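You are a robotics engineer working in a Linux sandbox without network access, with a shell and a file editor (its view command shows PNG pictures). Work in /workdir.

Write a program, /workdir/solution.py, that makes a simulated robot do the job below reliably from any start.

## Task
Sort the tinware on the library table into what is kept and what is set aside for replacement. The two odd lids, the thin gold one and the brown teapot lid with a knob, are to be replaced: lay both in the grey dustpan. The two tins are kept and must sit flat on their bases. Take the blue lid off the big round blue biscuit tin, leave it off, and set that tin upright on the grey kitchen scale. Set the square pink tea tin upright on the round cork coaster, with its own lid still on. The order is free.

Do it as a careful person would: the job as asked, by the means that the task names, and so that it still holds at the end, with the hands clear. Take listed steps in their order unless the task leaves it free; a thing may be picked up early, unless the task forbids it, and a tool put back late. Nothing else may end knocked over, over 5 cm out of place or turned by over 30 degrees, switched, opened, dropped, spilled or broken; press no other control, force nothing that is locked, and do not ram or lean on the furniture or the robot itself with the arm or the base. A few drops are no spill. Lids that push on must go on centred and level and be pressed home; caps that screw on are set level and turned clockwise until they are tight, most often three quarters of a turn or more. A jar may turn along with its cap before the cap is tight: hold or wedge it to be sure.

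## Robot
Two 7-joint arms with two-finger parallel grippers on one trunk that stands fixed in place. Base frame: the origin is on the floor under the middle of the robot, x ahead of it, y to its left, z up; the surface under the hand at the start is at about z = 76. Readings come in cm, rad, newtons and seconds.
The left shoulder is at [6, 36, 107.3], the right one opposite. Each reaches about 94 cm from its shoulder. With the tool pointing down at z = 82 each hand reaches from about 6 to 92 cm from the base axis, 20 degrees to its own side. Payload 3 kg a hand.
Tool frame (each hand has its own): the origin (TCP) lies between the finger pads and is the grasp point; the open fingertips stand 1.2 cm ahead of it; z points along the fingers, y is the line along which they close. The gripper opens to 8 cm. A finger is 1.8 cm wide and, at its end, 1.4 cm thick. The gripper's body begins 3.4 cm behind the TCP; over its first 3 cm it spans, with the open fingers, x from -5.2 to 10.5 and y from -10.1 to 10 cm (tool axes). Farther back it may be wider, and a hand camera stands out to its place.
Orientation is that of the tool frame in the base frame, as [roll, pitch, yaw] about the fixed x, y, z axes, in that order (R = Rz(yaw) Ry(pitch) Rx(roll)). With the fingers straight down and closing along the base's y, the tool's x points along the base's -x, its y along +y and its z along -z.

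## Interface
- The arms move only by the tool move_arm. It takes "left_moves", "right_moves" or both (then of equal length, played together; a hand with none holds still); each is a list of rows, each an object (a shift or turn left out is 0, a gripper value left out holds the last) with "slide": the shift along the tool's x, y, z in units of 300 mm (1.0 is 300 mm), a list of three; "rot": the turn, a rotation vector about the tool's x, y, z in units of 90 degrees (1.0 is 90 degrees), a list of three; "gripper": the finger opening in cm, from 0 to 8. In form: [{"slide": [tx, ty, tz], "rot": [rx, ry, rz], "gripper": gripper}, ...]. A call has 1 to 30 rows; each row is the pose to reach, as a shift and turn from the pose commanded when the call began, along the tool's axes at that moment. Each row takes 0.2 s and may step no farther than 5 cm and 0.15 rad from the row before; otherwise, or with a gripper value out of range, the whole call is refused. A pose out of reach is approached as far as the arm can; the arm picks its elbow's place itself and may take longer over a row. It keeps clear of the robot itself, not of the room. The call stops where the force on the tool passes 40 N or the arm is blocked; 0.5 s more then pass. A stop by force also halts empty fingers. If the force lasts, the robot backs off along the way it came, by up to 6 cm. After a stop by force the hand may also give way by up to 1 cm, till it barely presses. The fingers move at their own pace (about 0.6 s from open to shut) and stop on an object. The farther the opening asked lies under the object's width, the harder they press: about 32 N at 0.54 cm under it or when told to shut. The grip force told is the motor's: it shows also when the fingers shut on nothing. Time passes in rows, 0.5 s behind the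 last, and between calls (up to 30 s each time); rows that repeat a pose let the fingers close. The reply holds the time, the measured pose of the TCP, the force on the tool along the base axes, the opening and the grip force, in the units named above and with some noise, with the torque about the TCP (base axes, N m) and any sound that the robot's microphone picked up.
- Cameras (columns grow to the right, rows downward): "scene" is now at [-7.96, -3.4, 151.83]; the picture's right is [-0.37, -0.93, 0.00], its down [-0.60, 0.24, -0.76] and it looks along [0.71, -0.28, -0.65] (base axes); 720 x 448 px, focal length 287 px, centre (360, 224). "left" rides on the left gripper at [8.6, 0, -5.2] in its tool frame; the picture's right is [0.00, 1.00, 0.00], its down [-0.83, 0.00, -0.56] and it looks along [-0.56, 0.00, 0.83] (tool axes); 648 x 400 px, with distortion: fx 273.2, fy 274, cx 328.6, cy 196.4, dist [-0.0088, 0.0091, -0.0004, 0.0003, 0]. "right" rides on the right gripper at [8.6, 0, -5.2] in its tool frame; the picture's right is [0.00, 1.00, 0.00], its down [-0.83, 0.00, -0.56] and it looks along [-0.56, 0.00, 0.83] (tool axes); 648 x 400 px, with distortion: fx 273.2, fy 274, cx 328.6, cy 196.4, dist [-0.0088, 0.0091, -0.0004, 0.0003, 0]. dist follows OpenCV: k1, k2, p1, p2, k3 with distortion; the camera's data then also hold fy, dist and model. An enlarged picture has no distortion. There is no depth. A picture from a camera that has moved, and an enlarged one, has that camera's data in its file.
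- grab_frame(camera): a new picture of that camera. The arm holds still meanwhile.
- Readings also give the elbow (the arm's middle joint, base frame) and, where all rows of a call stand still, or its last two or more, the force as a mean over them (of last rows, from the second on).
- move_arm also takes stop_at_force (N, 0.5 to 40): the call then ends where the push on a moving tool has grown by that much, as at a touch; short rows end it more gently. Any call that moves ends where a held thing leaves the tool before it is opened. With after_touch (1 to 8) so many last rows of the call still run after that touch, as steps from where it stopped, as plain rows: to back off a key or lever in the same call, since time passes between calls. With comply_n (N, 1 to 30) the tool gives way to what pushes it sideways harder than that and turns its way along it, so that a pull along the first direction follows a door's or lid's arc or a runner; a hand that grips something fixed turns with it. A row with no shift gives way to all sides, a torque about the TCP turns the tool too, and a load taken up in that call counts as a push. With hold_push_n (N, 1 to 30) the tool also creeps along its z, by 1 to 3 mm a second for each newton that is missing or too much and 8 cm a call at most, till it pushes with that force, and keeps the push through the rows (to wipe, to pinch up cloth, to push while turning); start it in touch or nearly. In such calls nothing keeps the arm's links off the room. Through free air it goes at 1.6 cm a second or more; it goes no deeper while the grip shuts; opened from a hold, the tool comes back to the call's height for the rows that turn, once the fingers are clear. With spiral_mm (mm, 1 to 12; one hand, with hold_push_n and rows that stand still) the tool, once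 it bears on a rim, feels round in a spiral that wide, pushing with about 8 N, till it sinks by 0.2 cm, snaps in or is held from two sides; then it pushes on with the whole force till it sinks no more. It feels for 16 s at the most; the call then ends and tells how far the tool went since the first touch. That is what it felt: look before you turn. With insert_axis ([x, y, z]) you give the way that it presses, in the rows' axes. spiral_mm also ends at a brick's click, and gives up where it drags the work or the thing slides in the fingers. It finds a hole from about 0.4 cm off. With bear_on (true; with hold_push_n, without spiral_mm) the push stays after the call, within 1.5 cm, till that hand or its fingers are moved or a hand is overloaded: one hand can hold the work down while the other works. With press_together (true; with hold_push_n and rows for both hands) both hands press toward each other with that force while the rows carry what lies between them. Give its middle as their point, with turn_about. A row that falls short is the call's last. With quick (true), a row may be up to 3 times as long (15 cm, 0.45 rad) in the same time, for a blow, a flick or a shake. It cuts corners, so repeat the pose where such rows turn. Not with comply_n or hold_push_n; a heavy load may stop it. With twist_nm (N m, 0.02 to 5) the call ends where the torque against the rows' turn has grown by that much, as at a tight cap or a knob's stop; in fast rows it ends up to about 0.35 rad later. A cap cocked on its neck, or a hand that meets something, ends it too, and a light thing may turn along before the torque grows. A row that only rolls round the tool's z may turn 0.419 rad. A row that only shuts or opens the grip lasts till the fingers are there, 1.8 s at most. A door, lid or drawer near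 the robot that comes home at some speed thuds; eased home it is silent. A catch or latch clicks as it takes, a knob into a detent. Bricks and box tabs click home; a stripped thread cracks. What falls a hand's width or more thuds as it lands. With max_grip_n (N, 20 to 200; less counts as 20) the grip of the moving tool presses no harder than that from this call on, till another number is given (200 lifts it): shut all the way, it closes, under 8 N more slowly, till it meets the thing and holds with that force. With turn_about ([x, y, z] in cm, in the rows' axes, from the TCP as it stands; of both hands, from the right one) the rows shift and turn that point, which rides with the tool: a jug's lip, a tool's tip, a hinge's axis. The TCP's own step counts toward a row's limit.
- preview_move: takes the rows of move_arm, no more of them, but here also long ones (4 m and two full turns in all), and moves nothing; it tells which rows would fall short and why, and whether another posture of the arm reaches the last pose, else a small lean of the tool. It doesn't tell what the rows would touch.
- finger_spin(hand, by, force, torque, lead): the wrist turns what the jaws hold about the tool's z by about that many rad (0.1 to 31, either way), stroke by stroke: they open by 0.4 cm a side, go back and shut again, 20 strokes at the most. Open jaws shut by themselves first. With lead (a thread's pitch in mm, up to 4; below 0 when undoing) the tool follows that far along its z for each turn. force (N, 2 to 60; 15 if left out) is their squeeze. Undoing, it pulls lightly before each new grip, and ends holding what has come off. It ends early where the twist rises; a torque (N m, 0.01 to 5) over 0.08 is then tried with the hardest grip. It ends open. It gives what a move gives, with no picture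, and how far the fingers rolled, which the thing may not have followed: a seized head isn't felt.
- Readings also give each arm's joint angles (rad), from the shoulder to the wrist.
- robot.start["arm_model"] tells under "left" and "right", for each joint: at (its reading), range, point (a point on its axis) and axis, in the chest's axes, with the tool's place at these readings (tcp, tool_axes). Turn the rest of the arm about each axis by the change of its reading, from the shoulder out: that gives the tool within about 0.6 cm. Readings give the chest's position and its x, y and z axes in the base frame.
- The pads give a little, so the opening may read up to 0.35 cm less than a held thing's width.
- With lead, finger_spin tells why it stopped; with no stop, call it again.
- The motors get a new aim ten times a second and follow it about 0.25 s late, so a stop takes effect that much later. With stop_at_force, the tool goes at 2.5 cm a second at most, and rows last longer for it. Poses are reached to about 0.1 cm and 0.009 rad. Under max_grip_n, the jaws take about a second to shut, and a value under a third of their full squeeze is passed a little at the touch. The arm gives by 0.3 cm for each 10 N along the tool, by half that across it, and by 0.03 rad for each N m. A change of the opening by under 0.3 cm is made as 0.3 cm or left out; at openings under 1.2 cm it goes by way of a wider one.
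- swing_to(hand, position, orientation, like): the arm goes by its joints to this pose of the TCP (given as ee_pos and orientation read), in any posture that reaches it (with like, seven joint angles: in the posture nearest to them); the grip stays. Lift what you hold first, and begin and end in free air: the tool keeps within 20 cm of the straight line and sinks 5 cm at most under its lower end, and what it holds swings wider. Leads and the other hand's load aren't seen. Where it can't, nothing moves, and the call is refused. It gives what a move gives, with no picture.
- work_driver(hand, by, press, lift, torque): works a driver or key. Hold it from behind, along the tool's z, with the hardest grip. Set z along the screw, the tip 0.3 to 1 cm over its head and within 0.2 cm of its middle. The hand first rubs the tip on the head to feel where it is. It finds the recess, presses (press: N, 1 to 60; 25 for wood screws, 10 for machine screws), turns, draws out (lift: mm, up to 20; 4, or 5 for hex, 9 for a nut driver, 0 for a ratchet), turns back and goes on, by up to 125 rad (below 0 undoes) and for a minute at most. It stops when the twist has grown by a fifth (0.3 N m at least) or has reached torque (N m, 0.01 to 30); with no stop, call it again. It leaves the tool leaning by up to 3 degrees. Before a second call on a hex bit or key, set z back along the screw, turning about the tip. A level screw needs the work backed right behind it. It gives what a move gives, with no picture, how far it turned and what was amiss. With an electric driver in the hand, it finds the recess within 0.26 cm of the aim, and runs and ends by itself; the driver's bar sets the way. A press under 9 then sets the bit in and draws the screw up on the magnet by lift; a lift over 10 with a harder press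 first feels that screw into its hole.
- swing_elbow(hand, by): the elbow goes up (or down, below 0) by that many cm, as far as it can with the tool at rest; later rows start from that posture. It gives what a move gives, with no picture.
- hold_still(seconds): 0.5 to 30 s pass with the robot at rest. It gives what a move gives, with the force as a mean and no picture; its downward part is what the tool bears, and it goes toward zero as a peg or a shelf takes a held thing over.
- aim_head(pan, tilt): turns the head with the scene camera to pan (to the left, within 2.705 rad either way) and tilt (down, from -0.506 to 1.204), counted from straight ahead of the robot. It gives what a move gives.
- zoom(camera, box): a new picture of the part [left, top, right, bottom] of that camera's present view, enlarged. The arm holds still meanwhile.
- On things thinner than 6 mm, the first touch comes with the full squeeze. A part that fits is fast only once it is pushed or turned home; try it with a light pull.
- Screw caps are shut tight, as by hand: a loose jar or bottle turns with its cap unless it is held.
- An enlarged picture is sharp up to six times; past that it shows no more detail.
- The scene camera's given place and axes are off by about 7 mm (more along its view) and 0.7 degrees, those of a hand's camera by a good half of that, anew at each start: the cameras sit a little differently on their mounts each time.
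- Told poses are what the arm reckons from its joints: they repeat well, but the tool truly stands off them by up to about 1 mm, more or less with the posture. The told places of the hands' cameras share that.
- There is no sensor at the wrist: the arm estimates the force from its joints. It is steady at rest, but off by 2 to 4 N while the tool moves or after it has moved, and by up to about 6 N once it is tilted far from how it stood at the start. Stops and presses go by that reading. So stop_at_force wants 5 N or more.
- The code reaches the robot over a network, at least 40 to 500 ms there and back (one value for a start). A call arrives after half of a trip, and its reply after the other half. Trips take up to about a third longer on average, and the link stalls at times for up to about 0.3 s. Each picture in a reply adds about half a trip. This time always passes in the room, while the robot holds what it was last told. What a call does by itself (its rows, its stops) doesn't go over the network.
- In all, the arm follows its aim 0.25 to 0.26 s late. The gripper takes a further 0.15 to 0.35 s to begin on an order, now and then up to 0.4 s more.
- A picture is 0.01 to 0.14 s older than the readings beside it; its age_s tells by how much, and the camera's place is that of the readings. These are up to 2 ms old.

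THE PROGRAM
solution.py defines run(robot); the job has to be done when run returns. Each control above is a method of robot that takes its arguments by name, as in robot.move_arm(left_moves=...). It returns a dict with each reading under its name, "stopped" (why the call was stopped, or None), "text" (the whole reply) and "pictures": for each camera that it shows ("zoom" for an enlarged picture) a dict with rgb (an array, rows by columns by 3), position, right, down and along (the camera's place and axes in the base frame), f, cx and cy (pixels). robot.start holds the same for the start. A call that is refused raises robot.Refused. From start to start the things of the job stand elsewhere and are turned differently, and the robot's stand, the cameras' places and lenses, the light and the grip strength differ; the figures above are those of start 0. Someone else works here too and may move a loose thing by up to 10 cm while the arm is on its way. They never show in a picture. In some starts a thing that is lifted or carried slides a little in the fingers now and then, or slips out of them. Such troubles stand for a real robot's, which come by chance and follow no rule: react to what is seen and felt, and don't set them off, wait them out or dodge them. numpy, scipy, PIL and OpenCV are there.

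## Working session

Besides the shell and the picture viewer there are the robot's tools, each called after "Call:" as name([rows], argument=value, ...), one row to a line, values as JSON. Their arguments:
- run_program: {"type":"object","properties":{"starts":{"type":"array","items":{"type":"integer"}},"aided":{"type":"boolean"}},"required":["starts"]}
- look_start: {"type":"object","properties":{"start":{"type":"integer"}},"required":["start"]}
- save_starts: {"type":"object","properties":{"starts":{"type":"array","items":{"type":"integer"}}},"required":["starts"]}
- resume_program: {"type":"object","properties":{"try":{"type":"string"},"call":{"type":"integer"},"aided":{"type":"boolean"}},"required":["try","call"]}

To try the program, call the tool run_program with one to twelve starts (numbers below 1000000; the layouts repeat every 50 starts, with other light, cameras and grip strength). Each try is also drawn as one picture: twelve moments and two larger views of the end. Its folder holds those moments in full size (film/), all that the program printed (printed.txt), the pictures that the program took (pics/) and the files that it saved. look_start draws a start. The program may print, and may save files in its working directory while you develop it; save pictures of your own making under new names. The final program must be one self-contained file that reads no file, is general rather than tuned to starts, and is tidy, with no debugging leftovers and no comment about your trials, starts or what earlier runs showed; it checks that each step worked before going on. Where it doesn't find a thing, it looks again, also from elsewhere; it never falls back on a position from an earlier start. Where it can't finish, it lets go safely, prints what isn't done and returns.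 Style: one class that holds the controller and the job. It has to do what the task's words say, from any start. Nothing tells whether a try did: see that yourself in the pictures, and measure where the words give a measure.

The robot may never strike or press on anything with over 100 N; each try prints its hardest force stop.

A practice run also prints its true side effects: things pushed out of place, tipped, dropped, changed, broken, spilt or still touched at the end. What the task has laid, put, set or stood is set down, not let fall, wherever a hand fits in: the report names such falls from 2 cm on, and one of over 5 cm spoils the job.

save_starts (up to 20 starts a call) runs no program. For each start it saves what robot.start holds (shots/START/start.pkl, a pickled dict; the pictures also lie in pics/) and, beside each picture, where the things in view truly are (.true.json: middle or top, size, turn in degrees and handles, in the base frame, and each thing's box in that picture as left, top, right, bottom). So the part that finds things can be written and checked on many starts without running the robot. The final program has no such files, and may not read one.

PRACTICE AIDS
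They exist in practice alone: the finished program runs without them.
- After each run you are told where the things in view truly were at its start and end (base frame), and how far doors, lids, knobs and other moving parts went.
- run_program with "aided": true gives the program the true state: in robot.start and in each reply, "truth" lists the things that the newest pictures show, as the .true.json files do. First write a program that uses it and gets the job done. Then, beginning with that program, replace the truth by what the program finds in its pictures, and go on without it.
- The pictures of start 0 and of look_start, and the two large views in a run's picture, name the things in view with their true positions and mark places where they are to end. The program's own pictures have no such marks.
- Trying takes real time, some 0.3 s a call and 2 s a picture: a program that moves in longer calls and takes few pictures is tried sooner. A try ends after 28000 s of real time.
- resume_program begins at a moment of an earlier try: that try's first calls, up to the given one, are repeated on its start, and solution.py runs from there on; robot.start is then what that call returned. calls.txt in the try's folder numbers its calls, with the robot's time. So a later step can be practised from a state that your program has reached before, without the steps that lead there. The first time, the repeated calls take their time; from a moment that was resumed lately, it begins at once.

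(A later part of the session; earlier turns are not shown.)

```bash
cd /workdir && python3 dev/sum.py 036; echo; grep -v preview runs/036_start73/log.txt | cut -c1-230 | head -120
```

```text
== 036_start21
   STOP left at [36.53, 47.13, 109.37, -0.12, -0.06, 0.0] to [38.0, 62.0, 110.0, 0.3, 0.0, 0.0] short call 66 survey
   SWING swing_elbow left None [-2.4, 1.2, 2.1, 2.4, -0.9, 1.7, 0.4] -> [-2.9, 0.7, 2.3, 2.4, -0.5, 1.3, 0.0] [38.1, 61.96, 110.08] call 69
   SWING swing_to left None [-2.9, 0.7, 2.3, 2.4, -0.5, 1.3, 0.0] -> [-0.1, -0.5, -0.5, 2.4, -0.3, 1.2, -0.2] [37.98, 61.99, 110.02] call 70
   END gold [3.8, 6.5] z76.4 teapot [3.9, -6.8] z76.4 blue [-34.4, -39.1] z76.0 biscuit [0.3, 0.6] z77.8 tea [-0.1, 0.0] z76.6 tealid [0.0, 0.0, 9.8]
   plans gold:r4 teapot:l10 blue:l1 biscuit:r1 tea:l0 | touches 0.36 -0.37 0.07 -0.12 -0.01 0.35 0.01 | previews failed 2
== 036_start70
   END gold [-0.5, 5.2] z76.3 teapot [0.4, -5.1] z76.3 blue [-35.8, -37.9] z76.0 biscuit [0.3, 0.4] z77.8 tea [0.2, 0.1] z76.6 tealid [0.0, 0.0, 9.8]
   plans gold:l2 teapot:l4 blue:l1 biscuit:l1 tea:l0 | touches 0.25 -0.35 -0.01 -0.15 -0.03 0.00 0.29 | previews failed 0
== 036_start71
   approach True ([0.02, -0.06, 0.0],) shows 0.59 0.69 0.39 call 56
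   SWING swing_elbow left None [-2.3, 1.2, 2.1, 2.3, -1.0, 1.7, 0.4] -> [-2.8, 0.7, 2.3, 2.4, -0.5, 1.3, 0.1] [38.15, 61.9, 110.34] call 67
   SWING swing_to left None [-2.8, 0.7, 2.3, 2.4, -0.5, 1.3, 0.1] -> [-0.4, -0.4, -0.3, 2.4, -0.1, 1.1, -0.3] [38.02, 61.97, 109.94] call 68
   END gold [3.8, 6.4] z76.4 teapot [3.5, -6.3] z76.4 blue [-34.6, -39.1] z76.0 biscuit [0.2, 0.4] z77.8 tea [0.1, 0.1] z76.6 tealid [0.0, 0.0, 9.8]
   plans gold:r4 teapot:l11 blue:l1 biscuit:r1 tea:l0 | touches 0.33 -0.10 0.10 -0.13 0.17 0.09 -0.17 | previews failed 1
== 036_start72
   STOP left at [37.27, 54.89, 109.93, 0.24, 0.03, 0.01] to [38.0, 62.0, 110.0, 0.3, 0.0, 0.0] short call 65 survey
   STOP left at [44.58, 29.11, 86.69, 0.25, -0.0, 0.0] to [44.6, 29.15, 82.2, 0.26, 0.0, 0.0] row 6 the force on the tool changed by as much as was asked call 99 approach biscuit tin
   approach False ([0.05, -0.0, 0.0],) shows 0.91 0.88 call 99
   END gold [0.4, 4.9] z76.3 teapot [0.5, -4.8] z76.3 blue [-38.1, -35.9] z76.0 biscuit [0.3, 0.3] z77.8 tea [0.0, 0.0] z76.6 tealid [0.0, 0.0, 9.8]
   plans gold:l2 teapot:l11 blue:l1 biscuit:l1 biscuit:l1 tea:l0 | touches 0.29 -0.16 0.09 -0.12 -0.03 0.10 -0.17 | previews failed 0
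== 036_start73
   STOP left at [52.99, 3.27, 88.56, -0.65, 0.0, 0.01] to [35.07, -33.88, 80.1, -1.05, 0.0, 0.0] row 9 the held thing left the tool call 37 held gold lid
   in_hand False w 0.0 f 25.6 [0.0, 4.35, 1.8] ([0.24, 2.32, 10.76], 'tilt', 175.0)  call 37
   FIND gold lid scene False 0.14 ([0.24, 2.32, 0.0], 'tilt', 175.0) call 42 survey
   FIND gold lid LEAN 4s [0.0, 0.0] left True 0.79 ([0.01, -0.02, 0.0], 'tilt', 175.0) call 49 survey
   !! moved teapot lid [58.0, -17.0, 76.0, -1.57, 0.0] [53.7, -15.9, 76.0, -1.55, 0.0] call 55 approach teapot lid
   !! moved teapot lid [53.7, -15.9, 76.0, -1.55, 0.0] [52.4, -15.5, 76.0, -1.55, 0.0] call 56 approach teapot lid
   approach False ([5.67, -1.52, 0.0],) shows 0.55 -0.03 call 56
   FIND teapot lid LEAN 5s [0.0, 0.0] right True 0.57 ([-0.02, -0.15, 0.0],) call 66 survey
   FIND gold lid scene True 0.70 ([3.22, 22.13, 0.0], 'tilt', 175.0) call 111 survey
   FIND gold lid scene False 0.00 ([3.22, 22.13, 0.0], 'tilt', 175.0) call 150 survey
   FIND gold lid LEAN 4s [0.0, 0.0] left True 0.81 ([0.12, -0.15, 0.0], 'tilt', 175.0) call 157 survey
   approach False ([0.05, -0.04, 0.0], 'tilt', 175.0) shows 0.80 0.75 call 167
   SWING swing_elbow left None [0.6, -1.0, -1.0, 2.4, -0.8, 1.5, 0.3] -> [-0.2, -0.5, -0.4, 2.4, -0.2, 1.2, -0.2] [38.04, 61.95, 110.01] call 178
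   SWING swing_to left None [-0.2, -0.5, -0.4, 2.4, -0.2, 1.2, -0.2] -> [-0.2, -0.5, -0.4, 2.4, -0.2, 1.2, -0.2] [38.02, 61.97, 109.98] call 179
   FIND gold lid LEAN 4s [0.0, 0.0] left True 0.79 ([0.01, -0.03, 0.0], 'tilt', 175.0) call 179 survey
   approach False ([0.05, -0.08, 0.0], 'tilt', 175.0) shows 0.81 0.81 call 189
   FIND gold lid LEAN 4s [0.0, 0.0] left True 0.79 ([0.01, -0.03, 0.0], 'tilt', 175.0) call 199 survey
   approach False ([0.08, -0.03, 0.0], 'tilt', 175.0) shows 0.80 0.74 call 210
   SWING swing_elbow left None [0.8, -1.2, -1.0, 2.3, -0.9, 1.7, 0.4] -> [-0.2, -0.5, -0.5, 2.4, -0.2, 1.2, -0.2] [38.04, 62.03, 109.88] call 221
   SWING swing_to left None [-0.2, -0.5, -0.5, 2.4, -0.2, 1.2, -0.2] -> [-0.2, -0.5, -0.4, 2.4, -0.2, 1.2, -0.2] [38.01, 62.03, 109.96] call 222
   FIND gold lid LEAN 4s [0.0, 0.0] left True 0.79 ([0.02, -0.0, 0.0], 'tilt', 175.0) call 222 survey
   approach False ([0.08, 0.01, -0.3], 'tilt', 178.0) shows 0.81 0.63 call 234
   FIND gold lid LEAN 4s [0.0, 0.0] left True 0.79 ([0.04, -0.02, 0.0], 'tilt', 175.0) call 245 survey
   approach False ([0.08, 0.12, -0.5], 'tilt', 179.0) shows 0.90 0.87 call 256
   SWING swing_elbow left None [0.8, -1.2, -1.0, 2.4, -0.9, 1.6, 0.4] -> [-0.3, -0.5, -0.4, 2.4, -0.2, 1.2, -0.2] [38.1, 62.09, 109.99] call 267
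   SWING swing_to left None [-0.3, -0.5, -0.4, 2.4, -0.2, 1.2, -0.2] -> [-0.3, -0.5, -0.4, 2.4, -0.2, 1.2, -0.2] [38.09, 62.1, 109.99] call 268
   FIND gold lid LEAN 4s [0.0, 0.0] left True 0.79 ([-0.04, -0.05, 0.0], 'tilt', 175.0) call 268 survey
   approach False ([0.03, -0.02, 0.0], 'tilt', 175.0) shows 0.80 0.74 call 279
   FIND gold lid LEAN 4s [0.0, 0.0] left True 0.80 ([-0.03, -0.02, 0.0], 'tilt', 175.0) call 289 survey
   approach False ([0.01, -0.07, 0.0], 'tilt', 175.0) shows 0.82 0.80 call 300
   SWING swing_elbow left None [0.8, -1.2, -1.0, 2.4, -0.9, 1.7, 0.4] -> [-0.2, -0.5, -0.4, 2.4, -0.2, 1.2, -0.2] [38.0, 62.0, 110.02] call 311
   SWING swing_to left None [-0.2, -0.5, -0.4, 2.4, -0.2, 1.2, -0.2] -> [-0.2, -0.5, -0.4, 2.4, -0.2, 1.2, -0.2] [37.98, 62.03, 110.01] call 312
   FIND gold lid LEAN 4s [0.0, 0.0] left True 0.79 ([-0.04, -0.05, 0.0], 'tilt', 175.0) call 312 survey
   STOP left at [55.67, -3.61, 85.74, -0.52, 0.0, 0.01] to [55.66, -3.52, 85.3, -0.52, 0.0, 0.01] row 4 the force on the tool changed by as much as was asked call 342 held tea tin
   FIND gold lid scene False 0.04 ([-0.04, -0.05, -0.6], 'tilt', 180.0) call 348 survey
   FIND coaster scene False 0.15 ([0.14, 0.02, 0.0],) call 348 survey
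   FIND gold lid LEAN 4s [0.0, 0.0] left True 0.68 ([0.06, -0.06, -0.6], 'tilt', 180.0) call 355 survey
   FIND tea tin right True 0.81 ([0.79, -0.29, 0.1], 'yaw', -2.5, 'tilt', 8.0) call 359 approach tea tin
   !! moved tea tin [57.3, -4.3, 76.5, -2.2, 8.0] [61.8, -1.3, 75.9, -2.13, 11.0] call 365 approach tea tin
   approach True ([-3.74, -2.81, 0.7], 'yaw', -5.2, 'tilt', 11.0) shows 0.77 0.69 0.49 call 365
   in_hand False w 0.0 f 26.1 [0.0, 0.0, 8.7] ([-3.76, -2.77, 0.65], 'tilt', 11.0)  call 366
   in_hand False w 0.0 f 26.1 [0.0, 0.0, 8.7] ([-3.76, -2.77, 0.65], 'tilt', 11.0)  call 366
   !! moved tea tin [61.4, -2.1, 75.9, -2.13, 7.0] [65.1, -3.5, 76.0, -2.08, 0.0] call 380 approach tea tin
   approach True ([-3.01, 1.21, 0.0], 'yaw', 0.7) shows 0.74 0.54 0.44 call 380
   in_hand True w 6.91 f 33.1 [-2.5, 0.0, 8.4] ([-0.78, 0.34, 0.26],) shows 0.40 call 383
   in_hand True w 6.91 f 33.5 [-2.5, 0.0, 8.4] ([-0.74, 0.34, 0.23],) shows 0.26 call 385
   in_hand True w 6.91 f 32.7 [-1.7, 0.0, 9.8] ([-1.42, 0.72, -1.09], 'tilt', 1.0) shows 0.32 call 387
   in_hand True w 6.91 f 32.6 [-1.2, 0.0, 9.4] ([-1.88, 1.03, -0.73], 'tilt', 1.0) shows 0.37 call 389
   !! moved gold lid [50.2, -2.5, 76.5, 1.45, 179.0] [48.9, -2.2, 76.0, 1.47, 175.0] call 393 held tea tin
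   FIND coaster scene False 0.27 ([0.04, 0.12, 0.0],) call 400 survey
   !! moved gold lid [48.9, -2.3, 76.6, 1.47, 180.0] [47.9, -2.2, 76.6, 1.48, 180.0] call 420 held tea tin
   STOP left at [56.0, -2.96, 85.6, -1.83, -0.0, 0.0] to [56.06, -2.91, 85.3, -1.83, -0.0, 0.0] row 4 the force on the tool changed by as much as was asked call 420 held tea tin
   FIND gold lid scene False 0.02 ([1.14, -0.0, -0.6], 'tilt', 180.0) call 426 survey
   FIND coaster scene False 0.27 ([0.04, 0.12, 0.0],) call 426 survey
   SWING swing_elbow left None [0.7, -1.1, -1.0, 2.4, -0.9, 1.6, 0.4] -> [-0.5, -0.4, -0.1, 2.4, -0.1, 1.1, -0.3] [38.17, 62.03, 110.1] call 434
   SWING swing_to left None [-0.5, -0.4, -0.1, 2.4, -0.1, 1.1, -0.3] -> [-0.3, -0.5, -0.4, 2.4, -0.2, 1.2, -0.2] [38.02, 62.03, 110.06] call 435
   FIND gold lid LEAN 4s [0.0, 0.0] left True 0.81 ([0.02, -0.04, -0.6], 'tilt', 180.0) call 435 survey
   END gold [34.8, -11.0] z76.6 t180 teapot [3.6, 4.3] z76.4 blue [-39.2, -34.7] z76.0 biscuit [0.4, 0.3] z77.8 tea [-0.4, -0.1] z76.6 t7 tealid [0.6, -0.1, 9.6]
   plans gold:l2 gold:r167 teapot:r3 gold:r167 teapot:l5 gold:l166 blue:l0 gold:r318 biscuit:l3 gold:r10 gold:l11 tea:l30 gold:r10 tea:l30 gold:l13 tea:l30 gold:l14 tea:l30 gold:r10 tea:l30 gold:l11 tea:l30 tea:r30 tea:r31 tea:l31 | touches 0.44 0.24 -0.14 0.33 -0.13 1.06 1.05 1.06 1.24 1.23 1.05 1.05 0.55 0.06 0.32 | previews failed 0
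== 036_start79
   END gold [0.3, 5.2] z76.3 teapot [0.5, -4.9] z76.3 blue [-34.3, -39.2] z76.0 biscuit [0.3, 0.7] z77.8 tea [0.0, 0.1] z76.6 tealid [0.0, 0.0, 9.8]
   plans gold:l1 teapot:l2 blue:l1 biscuit:r1 tea:l0 | touches 0.40 0.05 0.18 -0.16 0.30 0.24 -0.11 | previews failed 0
== 036_start80
   SWING swing_elbow left None [-1.0, -0.4, 0.3, 2.4, 0.1, 1.2, -0.5] -> [-1.0, -0.4, 0.3, 2.4, 0.1, 1.2, -0.5] [38.43, 61.89, 110.37] call 66
   SWING swing_to left None [-1.0, -0.4, 0.3, 2.4, 0.1, 1.2, -0.5] -> [-0.4, -0.5, -0.3, 2.4, -0.1, 1.1, -0.3] [38.02, 61.93, 110.06] call 67
   in_hand True w 0.39 f 28.7 [1.2, 9.39, 5.9] ([-0.25, -0.08, 0.93], 'tilt', 2.0) shows 0.64 call 103
   in_hand True w 0.39 f 29.1 [1.2, 9.39, 5.9] ([-0.23, -0.03, 1.0], 'tilt', 2.0) shows 0.64 call 105
   in_hand True w 0.39 f 29.2 [1.2, 9.39, 5.9] ([-0.24, -0.11, 1.06], 'tilt', 2.0) shows 0.64 call 107
   in_hand True w 0.39 f 28.8 [1.2, 9.39, 5.9] ([-0.15, -0.1, 1.07], 'tilt', 2.0) shows 0.64 call 109
   in_hand True w 0.39 f 28.8 [1.2, 9.39, 5.9] ([-0.25, -0.15, 1.05], 'tilt', 2.0) shows 0.64 call 111
   in_hand True w 0.39 f 29.4 [1.2, 9.39, 5.9] ([-0.14, -0.06, 1.05], 'tilt', 2.0) shows 0.63 call 113
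   in_hand True w 0.39 f 29.4 [1.2, 9.39, 5.9] ([-0.16, -0.14, 1.07], 'tilt', 2.0) shows 0.64 call 115
   in_hand True w 0.39 f 28.7 [1.2, 9.39, 5.9] ([-0.14, -0.1, 1.17], 'tilt', 2.0) shows 0.64 call 117
   in_hand True w 0.39 f 28.9 [1.1, 9.41, 5.9] ([-0.06, -0.09, 1.07], 'tilt', 2.0) shows 0.60 call 119
   in_hand True w 0.39 f 28.9 [1.2, 9.39, 5.9] ([-0.12, -0.09, 1.16], 'tilt', 2.0) shows 0.60 call 121
   SWING swing_elbow right None [-1.4, -0.6, 0.7, 2.4, 0.4, 1.2, -0.7] -> [-1.1, -0.5, 0.4, 2.4, 0.2, 1.2, -0.5] [38.08, -62.06, 110.07] call 168
   SWING swing_to right None [-1.1, -0.5, 0.4, 2.4, 0.2, 1.2, -0.5] -> [-0.3, -0.5, -0.3, 2.4, -0.1, 1.1, -0.3] [38.02, -61.99, 110.01] call 169
   END gold [0.4, 5.2] z76.3 teapot [3.5, -6.4] z76.4 blue [-30.2, -42.5] z76.0 biscuit [0.4, 0.5] z77.8 tea [0.2, 0.0] z76.6 tealid [0.0, 0.0, 9.8]
   plans gold:r3 teapot:l7 blue:l1 biscuit:l1 tea:r-0 | touches 0.37 -0.01 0.17 -0.16 -0.01 0.32 0.23 | previews failed 0
== 036_start81
   FIND teapot lid scene False 0.11 ([-0.17, 0.13, -0.05],) call 67 survey
   FIND teapot lid LEAN 4s [0.0, 0.0] right True 0.94 ([0.12, 0.03, -0.05],) call 74 survey
   FIND teapot lid scene False 0.17 ([0.12, 0.03, -0.05],) call 96 survey
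   FIND teapot lid LEAN 4s [0.0, 0.0] right True 0.94 ([0.13, 0.04, -0.05],) call 103 survey
   FIND coaster scene False 0.29 ([-0.11, -0.05, 0.0],) call 173 survey
   END gold [0.4, 4.8] z76.3 teapot [3.3, -4.2] z76.4 blue [-36.1, -37.8] z76.0 biscuit [0.2, 0.2] z77.8 tea [-0.0, -0.1] z76.6 tealid [0.0, 0.0, 9.8]
   plans gold:r2 teapot:r9 blue:l0 biscuit:l3 tea:r0 | touches 0.26 -0.48 0.13 -0.07 0.03 -0.19 -0.37 | previews failed 0

mounts 1467 [0.25, 0.26, 0.4, 0.41, -0.39, 0.42] [0.46, -0.03, 0.2, -0.02, -0.37, -0.31] [-0.28, 0.02, 0.43, -0.05, 0.44, -0.38]
mounts 1589 [0.23, 0.25, 0.4, 0.41, -0.41, 0.43] [0.45, -0.04, 0.21, -0.01, -0.39, -0.32] [-0.28, 0.01, 0.44, -0.05, 0.44, -0.37]
survey t=47 call 22 tea tin 0.85, biscuit tin 0.91, blue lid 0.89, dustpan 0.79, scale 0.80, gold lid 0.90, teapot lid 0.71, coaster 0.80 
plan gold lid {'hand': 'left', 'tilt': 0.0, 'offset': [0.0, 4.35, 1.4], 'goal': [31.3, -36.06, 76.35], 'start': -0.52, 'end': -1.05, 'entry': 0.0, 'exit': 0.0, 'cost': 2.39, 'cramped': 0.0}
  touch 0.44
  approach True ([0.03, 0.1, 0.15], 'tilt', 4.0) shows 0.92 0.91 0.77 call 33
  in_hand True w 0.17 f 32.7 [0.0, 4.35, 1.8] ([-0.02, -0.02, 0.09], 'tilt', 4.0) shows 0.82 call 36
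  route 31 top 10.8
  STOP left {'pace': 3.0} at [52.99, 3.27, 88.56, -0.65, 0.0, 0.01] to [35.07, -33.88, 80.1, -1.05, 0.0, 0.0] stopped in row 9 (left hand): the held thing left the tool; the commanded pose is now the measured one call 37 held gold
  in_hand False w 0.0 f 25.6 [0.0, 4.35, 1.8] ([0.24, 2.32, 10.76], 'tilt', 175.0)  call 37
  FIND gold lid scene False 0.14 ([0.24, 2.32, 0.0], 'tilt', 175.0) call 42 survey
  FIND gold lid LEAN 4s [0.0, 0.0] left True 0.79 ([0.01, -0.02, 0.0], 'tilt', 175.0) call 49 survey
survey t=120 call 49 tea tin 0.86, biscuit tin 0.94, blue lid 0.92, dustpan 0.79, scale 0.80, gold lid 0.14, teapot lid 0.71, coaster 0.62, gold lid 0.79, gold lid 0.79 
plan gold lid {'hand': 'right', 'tilt': 0.0, 'offset': [0.0, -4.35, 1.4], 'goal': [42.84, -33.19, 76.35], 'start': 0.79, 'end': -1.31, 'entry': 0.0, 'exit': 0.0, 'cost': 167.25, 'cramped': 7.6}
plan teapot lid {'hand': 'right', 'tilt': 0.0, 'offset': [0.0, 0.0, 3.6], 'goal': [41.3, -36.17, 76.35], 'start': -0.79, 'end': -0.52, 'entry': 0.0, 'exit': 0.0, 'cost': 3.02, 'cramped': 0.0}
  !! moved teapot lid [58.0, -17.0, 76.0, -1.57, 0.0] [53.7, -15.9, 76.0, -1.55, 0.0] call 55 approach teapot lid
  !! moved teapot lid [53.7, -15.9, 76.0, -1.55, 0.0] [52.4, -15.5, 76.0, -1.55, 0.0] call 56 approach teapot lid
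  approach False ([5.67, -1.52, 0.0],) shows 0.55 -0.03 call 56
  FIND teapot lid LEAN 5s [0.0, 0.0] right True 0.57 ([-0.02, -0.15, 0.0],) call 66 survey
survey t=168 call 66 tea tin 0.86, biscuit tin 0.94, blue lid 0.92, dustpan 0.79, scale 0.80, gold lid 0.43, teapot lid 0.63, coaster 0.60, teapot lid 0.57, teapot lid 0.57 
plan gold lid {'hand': 'right', 'tilt': 0.0, 'offset': [0.0, -4.35, 1.4], 'goal': [42.84, -33.21, 76.35], 'start': 0.79, 'end': -1.31, 'entry': 0.0, 'exit': 0.0, 'cost': 167.25, 'cramped': 7.6}
plan teapot lid {'hand': 'left', 'tilt': 0.0, 'offset': [0.0, 0.0, 3.6], 'goal': [32.04, -33.07, 76.35], 'start': -1.31, 'end': -1.31, 'entry': 0.0, 'exit': 0.0, 'cost': 4.68, 'cramped': 0.0}
  approach True ([0.01, -0.06, 0.0],) shows 0.61 0.66 0.62 call 76
  in_hand True w 1.87 f 33.1 [0.0, 0.0, 3.6]   call 78
  route 15 top 5.6
  in_hand True w 1.87 f 33.0 [0.0, 0.0, 3.6]   call 79
  touch 0.24
survey t=218 call 88 tea tin 0.86, biscuit tin 0.94, blue lid 0.92, dustpan 0.84, scale 0.80, gold lid 0.44, teapot lid 0.94, coaster 0.60 
plan gold lid {'hand': 'left', 'tilt': 0.0, 'offset': [0.0, -4.35, 1.4], 'goal': [42.83, -33.21, 76.35], 'start': 0.79, 'end': -2.62, 'entry': 0.0, 'exit': 0.0, 'cost': 165.51, 'cramped': 7.6}
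plan blue lid {'hand': 'left', 'tilt': 0.0, 'offset': [0.0, 0.0, 3.2], 'goal': [46.0, 39.0, 76.0], 'start': 0.0, 'end': 0.0, 'entry': 0.0, 'exit': 0.0, 'cost': 0.3, 'cramped': 0.0}
  touch -0.14
  approach True ([0.06, -0.03, 0.0],) shows 0.93 0.89 0.79 call 100
  in_hand True w 1.99 f 33.0 [0.0, 0.0, 3.2]   call 102
  route 14 top 10.7
  in_hand True w 1.99 f 33.0 [0.0, 0.0, 3.2]   call 103
  touch 0.33
  FIND gold lid scene True 0.70 ([3.22, 22.13, 0.0], 'tilt', 175.0) call 111 survey
survey t=272 call 111 tea tin 0.86, biscuit tin 0.92, blue lid 0.92, dustpan 0.83, scale 0.80, gold lid 0.70, teapot lid 0.93, coaster 0.62 
plan gold lid {'hand': 'right', 'tilt': 0.0, 'offset': [0.0, 4.35, 1.4], 'goal': [42.83, -33.2, 76.35], 'start': 1.05, 'end': 0.52, 'entry': 0.0, 'exit': 0.0, 'cost': 318.4, 'cramped': 15.4}
plan biscuit tin {'hand': 'left', 'tilt': 0.0, 'offset': [0.0, -9.47, 6.2], 'goal': [84.97, 4.47, 77.8], 'start': -1.83, 'end': -1.83, 'entry': 0.0, 'exit': 0.0, 'cost': 2.81, 'cramped': 0.0}
  approach True ([-0.02, 0.19, 0.0],) shows 0.90 0.85 0.74 call 121
  in_hand True w 0.43 f 33.1 [0.8, -9.44, 6.2] ([-0.06, 0.13, 0.45], 'tilt', 1.0) shows 0.67 call 124
  route 19 top 5.8
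  in_hand True w 0.43 f 32.9 [1.0, -9.42, 6.2] ([0.07, 0.23, 0.47], 'tilt', 1.0) shows 0.67 call 126
  in_hand True w 0.43 f 33.1 [0.8, -9.44, 6.3] ([-0.01, 0.04, 0.41], 'tilt', 1.0) shows 0.67 call 128
  in_hand True w 0.41 f 32.5 [1.0, -9.42, 6.6] ([0.04, 0.09, 0.32], 'tilt', 1.0) shows 0.68 call 130
  in_hand True w 0.41 f 33.0 [0.9, -9.43, 6.6] ([-0.0, 0.01, 0.26], 'tilt', 1.0) shows 0.68 call 132
  in_hand True w 0.41 f 33.2 [0.9, -9.43, 6.6] ([-0.01, -0.01, 0.28], 'tilt', 2.0) shows 0.68 call 134
  in_hand True w 0.41 f 33.1 [1.0, -9.42, 6.5] ([0.0, 0.08, 0.32], 'tilt', 2.0) shows 0.68 call 136
  in_hand True w 0.41 f 32.9 [1.0, -9.42, 6.5] ([-0.03, 0.14, 0.32], 'tilt', 2.0) shows 0.68 call 138
  in_hand True w 0.41 f 32.8 [1.0, -9.42, 6.5] ([0.05, 0.09, 0.37], 'tilt', 2.0) shows 0.66 call 140
  in_hand True w 0.41 f 33.3 [1.0, -9.42, 6.5] ([0.02, 0.12, 0.33], 'tilt', 2.0) shows 0.65 call 142
  touch -0.13
  FIND gold lid scene False 0.00 ([3.22, 22.13, 0.0], 'tilt', 175.0) call 150 survey
  FIND gold lid LEAN 4s [0.0, 0.0] left True 0.81 ([0.12, -0.15, 0.0], 'tilt', 175.0) call 157 survey
survey t=369 call 157 tea tin 0.86, biscuit tin 0.87, blue lid 0.92, dustpan 0.83, scale 0.45, gold lid 0.00, teapot lid 0.94, coaster 0.61, gold lid 0.81, gold lid 0.81 
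plan gold lid {'hand': 'right', 'tilt': 0.0, 'offset': [0.0, 4.35, 1.4], 'goal': [41.3, -36.19, 76.35], 'start': 0.0, 'end': 0.0, 'entry': 0.0, 'exit': 0.0, 'cost': 10.04, 'cramped': 0.0}
  touch 1.06
  approach False ([0.05, -0.04, 0.0], 'tilt', 175.0) shows 0.80 0.75 call 167
  SWING swing_elbow left None [0.6, -1.0, -1.0, 2.4, -0.8, 1.5, 0.3] -> [-0.2, -0.5, -0.4, 2.4, -0.2, 1.2, -0.2] [38.04, 61.95, 110.01] call 178
  SWING swing_to left None [-0.2, -0.5, -0.4, 2.4, -0.2, 1.2, -0.2] -> [-0.2, -0.5, -0.4, 2.4, -0.2, 1.2, -0.2] [38.02, 61.97, 109.98] call 179
  FIND gold lid LEAN 4s [0.0, 0.0] left True 0.79 ([0.01, -0.03, 0.0], 'tilt', 175.0) call 179 survey
survey t=433 call 179 tea tin 0.86, biscuit tin 0.88, blue lid 0.92, dustpan 0.83, scale 0.45, gold lid 0.43, teapot lid 0.94, coaster 0.60, gold lid 0.79, gold lid 0.79 
plan gold lid {'hand': 'left', 'tilt': 0.0, 'offset': [0.0, 4.35, 1.4], 'goal': [42.84, -33.2, 76.35], 'start': 0.0, 'end': 0.52, 'entry': 0.0, 'exit': 0.0, 'cost': 10.73, 'cramped': 0.0}
  touch 1.05
  approach False ([0.05, -0.08, 0.0], 'tilt', 175.0) shows 0.81 0.81 call 189
  FIND gold lid LEAN 4s [0.0, 0.0] left True 0.79 ([0.01, -0.03, 0.0], 'tilt', 175.0) call 199 survey
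survey t=493 call 199 tea tin 0.86, biscuit tin 0.88, blue lid 0.92, dustpan 0.83, scale 0.45, gold lid 0.42, teapot lid 0.94, coaster 0.61, gold lid 0.79, gold lid 0.79 
plan tea tin {'hand': 'left', 'tilt': 0.0, 'offset': [0.0, 0.0, 8.7], 'goal': [55.72, -3.57, 76.6], 'start': -0.61, 'end': -0.52, 'entry': -1.0, 'exit': -1.0, 'cost': 29.86, 'cramped': 0.3}
plan gold lid {'hand': 'right', 'tilt': 0.0, 'offset': [0.0, 4.35, 1.4], 'goal': [42.83, -33.2, 76.35], 'start': 0.0, 'end': 0.52, 'entry': 0.0, 'exit': 0.0, 'cost': 10.15, 'cramped': 0.0}
  touch 1.06
  approach False ([0.08, -0.03, 0.0], 'tilt', 175.0) shows 0.80 0.74 call 210
  SWING swing_elbow left None [0.8, -1.2, -1.0, 2.3, -0.9, 1.7, 0.4] -> [-0.2, -0.5, -0.5, 2.4, -0.2, 1.2, -0.2] [38.04, 62.03, 109.88] call 221
  SWING swing_to left None [-0.2, -0.5, -0.5, 2.4, -0.2, 1.2, -0.2] -> [-0.2, -0.5, -0.4, 2.4, -0.2, 1.2, -0.2] [38.01, 62.03, 109.96] call 222
  FIND gold lid LEAN 4s [0.0, 0.0] left True 0.79 ([0.02, -0.0, 0.0], 'tilt', 175.0) call 222 survey
survey t=557 call 222 tea tin 0.86, biscuit tin 0.88, blue lid 0.92, dustpan 0.83, scale 0.45, gold lid 0.42, teapot lid 0.94, coaster 0.62, gold lid 0.79, gold lid 0.79 
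plan tea tin {'hand': 'left', 'tilt': 0.0, 'offset': [0.0, 0.0, 8.7], 'goal': [55.73, -3.57, 76.6], 'start': -0.61, 'end': -0.52, 'entry': -1.0, 'exit': -1.0, 'cost': 29.86, 'cramped': 0.3}
plan gold lid {'hand': 'left', 'tilt': 0.0, 'offset': [0.0, 4.35, 1.4], 'goal': [42.83, -33.2, 76.35], 'start': -2.62, 'end': -0.26, 'entry': 0.0, 'exit': 0.0, 'cost': 12.86, 'cramped': 0.0}
  touch 1.24
  approach False ([0.08, 0.01, -0.3], 'tilt', 178.0) shows 0.81 0.63 call 234
  FIND gold lid LEAN 4s [0.0, 0.0] left True 0.79 ([0.04, -0.02, 0.0], 'tilt', 175.0) call 245 survey
survey t=623 call 245 tea tin 0.86, biscuit tin 0.88, blue lid 0.92, dustpan 0.83, scale 0.45, gold lid 0.45, teapot lid 0.94, coaster 0.61, gold lid 0.79, gold lid 0.79 
plan tea tin {'hand': 'left', 'tilt': 0.0, 'offset': [0.0, 0.0, 8.7], 'goal': [55.71, -3.58, 76.6], 'start': -0.61, 'end': -0.52, 'entry': -1.0, 'exit': -1.0, 'cost': 29.86, 'cramped': 0.3}
plan gold lid {'hand': 'left', 'tilt': 0.0, 'offset': [0.0, -4.35, 1.4], 'goal': [42.83, -33.19, 76.35], 'start': 0.79, 'end': -2.62, 'entry': 0.0, 'exit': 0.0, 'cost': 13.5, 'cramped': 0.0}
  touch 1.23
  approach False ([0.08, 0.12, -0.5], 'tilt', 179.0) shows 0.90 0.87 call 256
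  SWING swing_elbow left None [0.8, -1.2, -1.0, 2.4, -0.9, 1.6, 0.4] -> [-0.3, -0.5, -0.4, 2.4, -0.2, 1.2, -0.2] [38.1, 62.09, 109.99] call 267
  SWING swing_to left None [-0.3, -0.5, -0.4, 2.4, -0.2, 1.2, -0.2] -> [-0.3, -0.5, -0.4, 2.4, -0.2, 1.2, -0.2] [38.09, 62.1, 109.99] call 268
  FIND gold lid LEAN 4s [0.0, 0.0] left True 0.79 ([-0.04, -0.05, 0.0], 'tilt', 175.0) call 268 survey
survey t=688 call 268 tea tin 0.86, biscuit tin 0.87, blue lid 0.92, dustpan 0.82, scale 0.45, gold lid 0.43, teapot lid 0.94, coaster 0.61, gold lid 0.79, gold lid 0.79 
plan tea tin {'hand': 'left', 'tilt': 0.0, 'offset': [0.0, 0.0, 8.7], 'goal': [55.7, -3.58, 76.6], 'start': -0.61, 'end': -0.52, 'entry': -1.0, 'exit': -1.0, 'cost': 29.86, 'cramped': 0.3}
plan gold lid {'hand': 'right', 'tilt': 0.0, 'offset': [0.0, 4.35, 1.4], 'goal': [42.83, -33.21, 76.35], 'start': 0.0, 'end': -0.26, 'entry': 0.0, 'exit': 0.0, 'cost': 9.64, 'cramped': 0.0}
  touch 1.05
  approach False ([0.03, -0.02, 0.0], 'tilt', 175.0) shows 0.80 0.74 call 279
  FIND gold lid LEAN 4s [0.0, 0.0] left True 0.80 ([-0.03, -0.02, 0.0], 'tilt', 175.0) call 289 survey
survey t=749 call 289 tea tin 0.86, biscuit tin 0.88, blue lid 0.92, dustpan 0.84, scale 0.45, gold lid 0.42, teapot lid 0.94, coaster 0.61, gold lid 0.80, gold lid 0.80 
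plan tea tin {'hand': 'left', 'tilt': 0.0, 'offset': [0.0, 0.0, 8.7], 'goal': [55.74, -3.57, 76.6], 'start': -0.6, 'end': -0.52, 'entry': -1.0, 'exit': -1.0, 'cost': 29.86, 'cramped': 0.3}
plan gold lid {'hand': 'left', 'tilt': 0.0, 'offset': [0.0, 4.35, 1.4], 'goal': [42.85, -33.2, 76.35], 'start': 0.0, 'end': 0.52, 'entry': 0.0, 'exit': 0.0, 'cost': 10.74, 'cramped': 0.0}
  touch 1.05
  approach False ([0.01, -0.07, 0.0], 'tilt', 175.0) shows 0.82 0.80 call 300
  SWING swing_elbow left None [0.8, -1.2, -1.0, 2.4, -0.9, 1.7, 0.4] -> [-0.2, -0.5, -0.4, 2.4, -0.2, 1.2, -0.2] [38.0, 62.0, 110.02] call 311
  SWING swing_to left None [-0.2, -0.5, -0.4, 2.4, -0.2, 1.2, -0.2] -> [-0.2, -0.5, -0.4, 2.4, -0.2, 1.2, -0.2] [37.98, 62.03, 110.01] call 312
  FIND gold lid LEAN 4s [0.0, 0.0] left True 0.79 ([-0.04, -0.05, 0.0], 'tilt', 175.0) call 312 survey
survey t=814 call 312 tea tin 0.86, biscuit tin 0.88, blue lid 0.91, dustpan 0.83, scale 0.45, gold lid 0.40, teapot lid 0.94, coaster 0.61, gold lid 0.79, gold lid 0.79 
plan tea tin {'hand': 'left', 'tilt': 0.0, 'offset': [0.0, 0.0, 8.7], 'goal': [55.74, -3.58, 76.6], 'start': -0.61, 'end': -0.52, 'entry': -1.0, 'exit': -1.0, 'cost': 29.86, 'cramped': 0.3}
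  approach True ([-0.12, 0.04, 0.0], 'yaw', -0.5) shows 0.90 0.84 0.71 call 322
  in_hand True w 7.37 f 33.2 [0.0, 0.0, 8.8] ([-0.12, 0.07, -0.3],) shows 0.77 call 325
  route 13 top 2.1
  in_hand True w 7.37 f 32.9 [-0.1, 0.0, 8.8] ([-0.01, -0.06, -0.28],) shows 0.78 call 327
  in_hand True w 7.37 f 33.2 [-0.1, 0.0, 8.8] ([-0.02, 0.02, -0.29],) shows 0.77 call 329
  in_hand True w 7.37 f 33.3 [-0.1, 0.0, 8.9] ([-0.02, -0.02, -0.3], 'tilt', 1.0) shows 0.78 call 331
  in_hand True w 7.37 f 33.3 [-0.2, 0.0, 8.9] ([-0.05, -0.07, -0.33],) shows 0.77 call 333
  in_hand True w 7.37 f 32.5 [0.0, 0.0, 8.8] ([-0.05, 0.06, -0.2],) shows 0.76 call 335
  in_hand True w 7.37 f 33.0 [-0.1, 0.0, 8.8] ([-0.01, -0.06, -0.28],) shows 0.76 call 337
  touch 0.55
  STOP left {'pace': 0.2, 'guard': 6} at [55.67, -3.61, 85.74, -0.52, 0.0, 0.01] to [55.66, -3.52, 85.3, -0.52, 0.0, 0.01] stopped in row 4 (left hand): the force on the tool changed by as much as was asked; the commanded pose now
  FIND gold lid scene False 0.04 ([-0.04, -0.05, -0.6], 'tilt', 180.0) call 348 survey
  FIND coaster scene False 0.15 ([0.14, 0.02, 0.0],) call 348 survey
  FIND gold lid LEAN 4s [0.0, 0.0] left True 0.68 ([0.06, -0.06, -0.6], 'tilt', 180.0) call 355 survey
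survey t=906 call 355 tea tin 0.77, biscuit tin 0.87, blue lid 0.92, dustpan 0.84, scale 0.41, gold lid 0.04, teapot lid 0.94, coaster 0.15, gold lid 0.68, gold lid 0.68 
```

View /workdir/runs/036_start73/film.png

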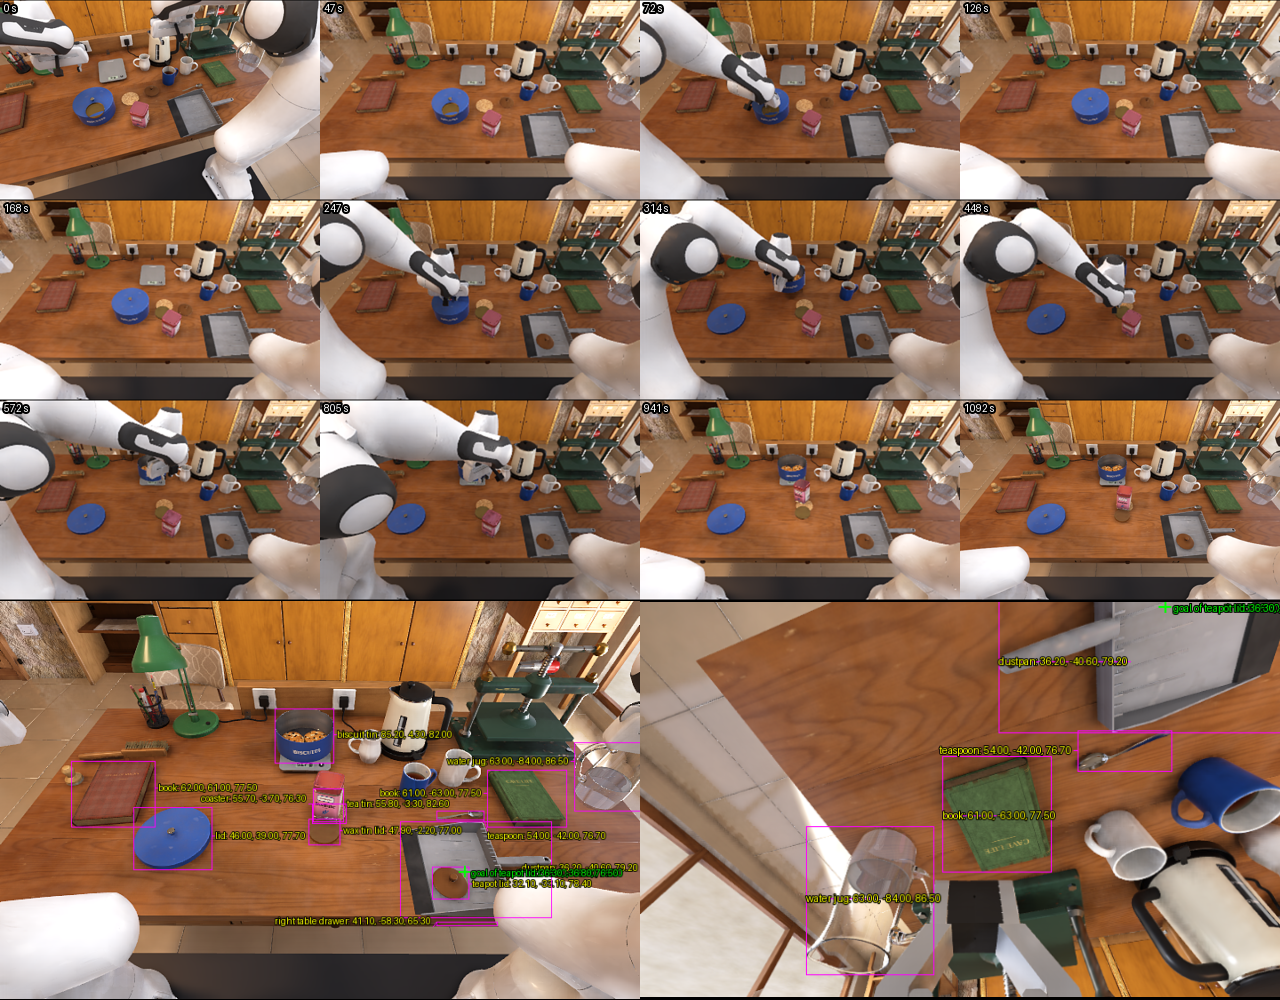

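```bash
cd /workdir && ls -la dev | head -80; ls runs | sed 's/_start.*//' | uniq -c | tr '\n' ' '; echo; grep -l "tilt', 1[678][0-9]" runs/*/log.txt; grep -c "left the tool" runs/*/log.txt | grep -v ":0" | tr '\n' ' '; sed -n 150,170p runs/036_start73/calls.txt | cut -c1-200
```

```text
total 7948
drwxr-xr-x 2 agent agent    4096 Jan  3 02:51 .
drwxr-xr-x 8 agent agent    4096 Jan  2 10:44 ..
-rw-r--r-- 1 agent agent    2542 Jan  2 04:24 base.py
-rw-r--r-- 1 agent agent    6142 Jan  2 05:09 cal.pkl
-rw-r--r-- 1 agent agent     889 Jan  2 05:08 cal0.py
-rw-r--r-- 1 agent agent     555 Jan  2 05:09 cal1.py
-rw-r--r-- 1 agent agent  854918 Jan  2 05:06 colours.pkl
-rw-r--r-- 1 agent agent    2506 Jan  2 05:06 colours.py
-rw-r--r-- 1 agent agent     728 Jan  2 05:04 data.py
-rw-r--r-- 1 agent agent   16211 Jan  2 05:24 e0.pkl
-rw-r--r-- 1 agent agent   16801 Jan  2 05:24 e1.pkl
-rw-r--r-- 1 agent agent    2382 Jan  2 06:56 exp_chord.py
-rw-r--r-- 1 agent agent    1633 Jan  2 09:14 exp_two.py
-rw-r--r-- 1 agent agent  883277 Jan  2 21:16 m1.png
-rw-r--r-- 1 agent agent 4573894 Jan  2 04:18 m2.png
-rw-r--r-- 1 agent agent   54067 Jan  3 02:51 main.py
-rw-r--r-- 1 agent agent   48594 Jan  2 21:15 main_025.py
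-rw-r--r-- 1 agent agent   51907 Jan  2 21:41 main_026.py
-rw-r--r-- 1 agent agent   52497 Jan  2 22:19 main_027.py
-rw-r--r-- 1 agent agent   52701 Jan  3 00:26 main_029.py
-rw-r--r-- 1 agent agent   52940 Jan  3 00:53 main_032.py
-rw-r--r-- 1 agent agent   53429 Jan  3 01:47 main_033.py
-rw-r--r-- 1 agent agent   47096 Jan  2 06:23 main_mid.py
-rw-r--r-- 1 agent agent     144 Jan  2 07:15 mk.sh
-rw-r--r-- 1 agent agent     550 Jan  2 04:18 mont.py
-rw-r--r-- 1 agent agent  981336 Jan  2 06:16 o.png
-rw-r--r-- 1 agent agent    2079 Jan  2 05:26 o1.txt
-rw-r--r-- 1 agent agent    2091 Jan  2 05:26 o2.txt
-rw-r--r-- 1 agent agent    2156 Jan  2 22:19 off.py
-rw-r--r-- 1 agent agent     652 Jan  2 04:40 orth_all.py
-rw-r--r-- 1 agent agent     950 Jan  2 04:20 ortho.py
-rw-r--r-- 1 agent agent    1716 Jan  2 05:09 ov.py
-rw-r--r-- 1 agent agent     734 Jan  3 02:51 pantest.py
-rw-r--r-- 1 agent agent     958 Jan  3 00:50 potfalse.py
-rw-r--r-- 1 agent agent    1103 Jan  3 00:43 potvar.py
-rw-r--r-- 1 agent agent    2568 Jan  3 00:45 potvar2.py
-rw-r--r-- 1 agent agent     407 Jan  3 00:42 potviews.py
-rw-r--r-- 1 agent agent     437 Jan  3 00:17 probe201.py
-rw-r--r-- 1 agent agent  111967 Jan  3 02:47 reach.json
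-rw-r--r-- 1 agent agent    1076 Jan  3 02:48 reachfit.py
-rw-r--r-- 1 agent agent     879 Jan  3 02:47 reachmap.py
-rw-r--r-- 1 agent agent    1364 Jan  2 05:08 scat.py
-rw-r--r-- 1 agent agent     908 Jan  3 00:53 showstest.py
-rw-r--r-- 1 agent agent   14411 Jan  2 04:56 skel.py
-rw-r--r-- 1 agent agent     596 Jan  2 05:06 slides.py
-rw-r--r-- 1 agent agent    1527 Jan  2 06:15 sum.py
-rw-r--r-- 1 agent agent     766 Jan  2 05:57 t1.py
-rw-r--r-- 1 agent agent     897 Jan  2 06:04 t2.py
-rw-r--r-- 1 agent agent     766 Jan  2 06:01 t3.py
-rw-r--r-- 1 agent agent     784 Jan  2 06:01 t4.py
-rw-r--r-- 1 agent agent     549 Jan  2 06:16 t5.py
-rw-r--r-- 1 agent agent     832 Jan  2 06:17 t6.py
-rw-r--r-- 1 agent agent     768 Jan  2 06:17 t7.py
-rw-r--r-- 1 agent agent     367 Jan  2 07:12 t_cost.py
-rw-r--r-- 1 agent agent     861 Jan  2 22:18 t_cramp.py
-rw-r--r-- 1 agent agent    1237 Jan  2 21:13 t_droop.py
-rw-r--r-- 1 agent agent     922 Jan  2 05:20 t_false.py
-rw-r--r-- 1 agent agent    1291 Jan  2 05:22 t_hand.py
-rw-r--r-- 1 agent agent    1213 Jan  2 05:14 t_head.py
-rw-r--r-- 1 agent agent     683 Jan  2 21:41 t_hidden.py
-rw-r--r-- 1 agent agent    1203 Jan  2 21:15 t_lean.py
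-rw-r--r-- 1 agent agent    1422 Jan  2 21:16 t_lean2.py
-rw-r--r-- 1 agent agent    1062 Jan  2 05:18 t_mask.py
-rw-r--r-- 1 agent agent    1015 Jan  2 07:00 t_plan.py
-rw-r--r-- 1 agent agent     607 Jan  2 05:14 t_pot.py
-rw-r--r-- 1 agent agent    1019 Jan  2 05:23 t_show.py
-rw-r--r-- 1 agent agent     476 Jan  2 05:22 t_sum.py
-rw-r--r-- 1 agent agent    1170 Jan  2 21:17 t_tone.py
-rw-r--r-- 1 agent agent    1000 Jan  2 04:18 tab.py
-rw-r--r-- 1 agent agent    8301 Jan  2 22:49 tail.py
-rw-r--r-- 1 agent agent   11398 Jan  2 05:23 vis.py
      1 002       1 003       1 004       1 005       1 006       1 009       6 010       8 011       2 012       2 013       6 014       6 015       1 016       1 017       1 018       1 019       1 020       6 021       4 022      12 023       1 024      12 025       4 026       8 027       6 028      12 029       1 030       1 031      12 032      12 033       1 034       1 035       8 036 
runs/015_start9/log.txt
runs/016_start9/log.txt
runs/025_start60/log.txt
runs/036_start73/log.txt
runs/011_start14/log.txt:1 runs/011_start9/log.txt:1 runs/014_start14/log.txt:1 runs/014_start2/log.txt:1 runs/014_start9/log.txt:1 runs/015_start2/log.txt:2 runs/015_start9/log.txt:1 runs/021_start10/log.txt:1 runs/023_start63/log.txt:1 runs/025_start52/log.txt:2 runs/025_start55/log.txt:1 runs/025_start60/log.txt:2 runs/025_start66/log.txt:1 runs/027_start159/log.txt:3 runs/027_start167/log.txt:1 runs/028_start158/log.txt:1 runs/029_start215/log.txt:1 runs/036_start73/log.txt:1 150 343.2 s zoom
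151 356.8 s move_arm
152 357.2 s grab_frame
153 360.7 s move_arm
154 361.1 s grab_frame
155 364.9 s move_arm
156 365.2 s grab_frame
157 369.3 s move_arm
158 375.6 s preview_move
159 377.1 s move_arm
160 382.8 s move_arm
161 383.0 s grab_frame
162 385.3 s move_arm
163 385.6 s grab_frame
164 387.1 s move_arm
165 391.0 s move_arm
166 392.9 s move_arm
167 394.6 s move_arm
168 400.9 s move_arm
169 401.1 s zoom
170 401.6 s zoom
```

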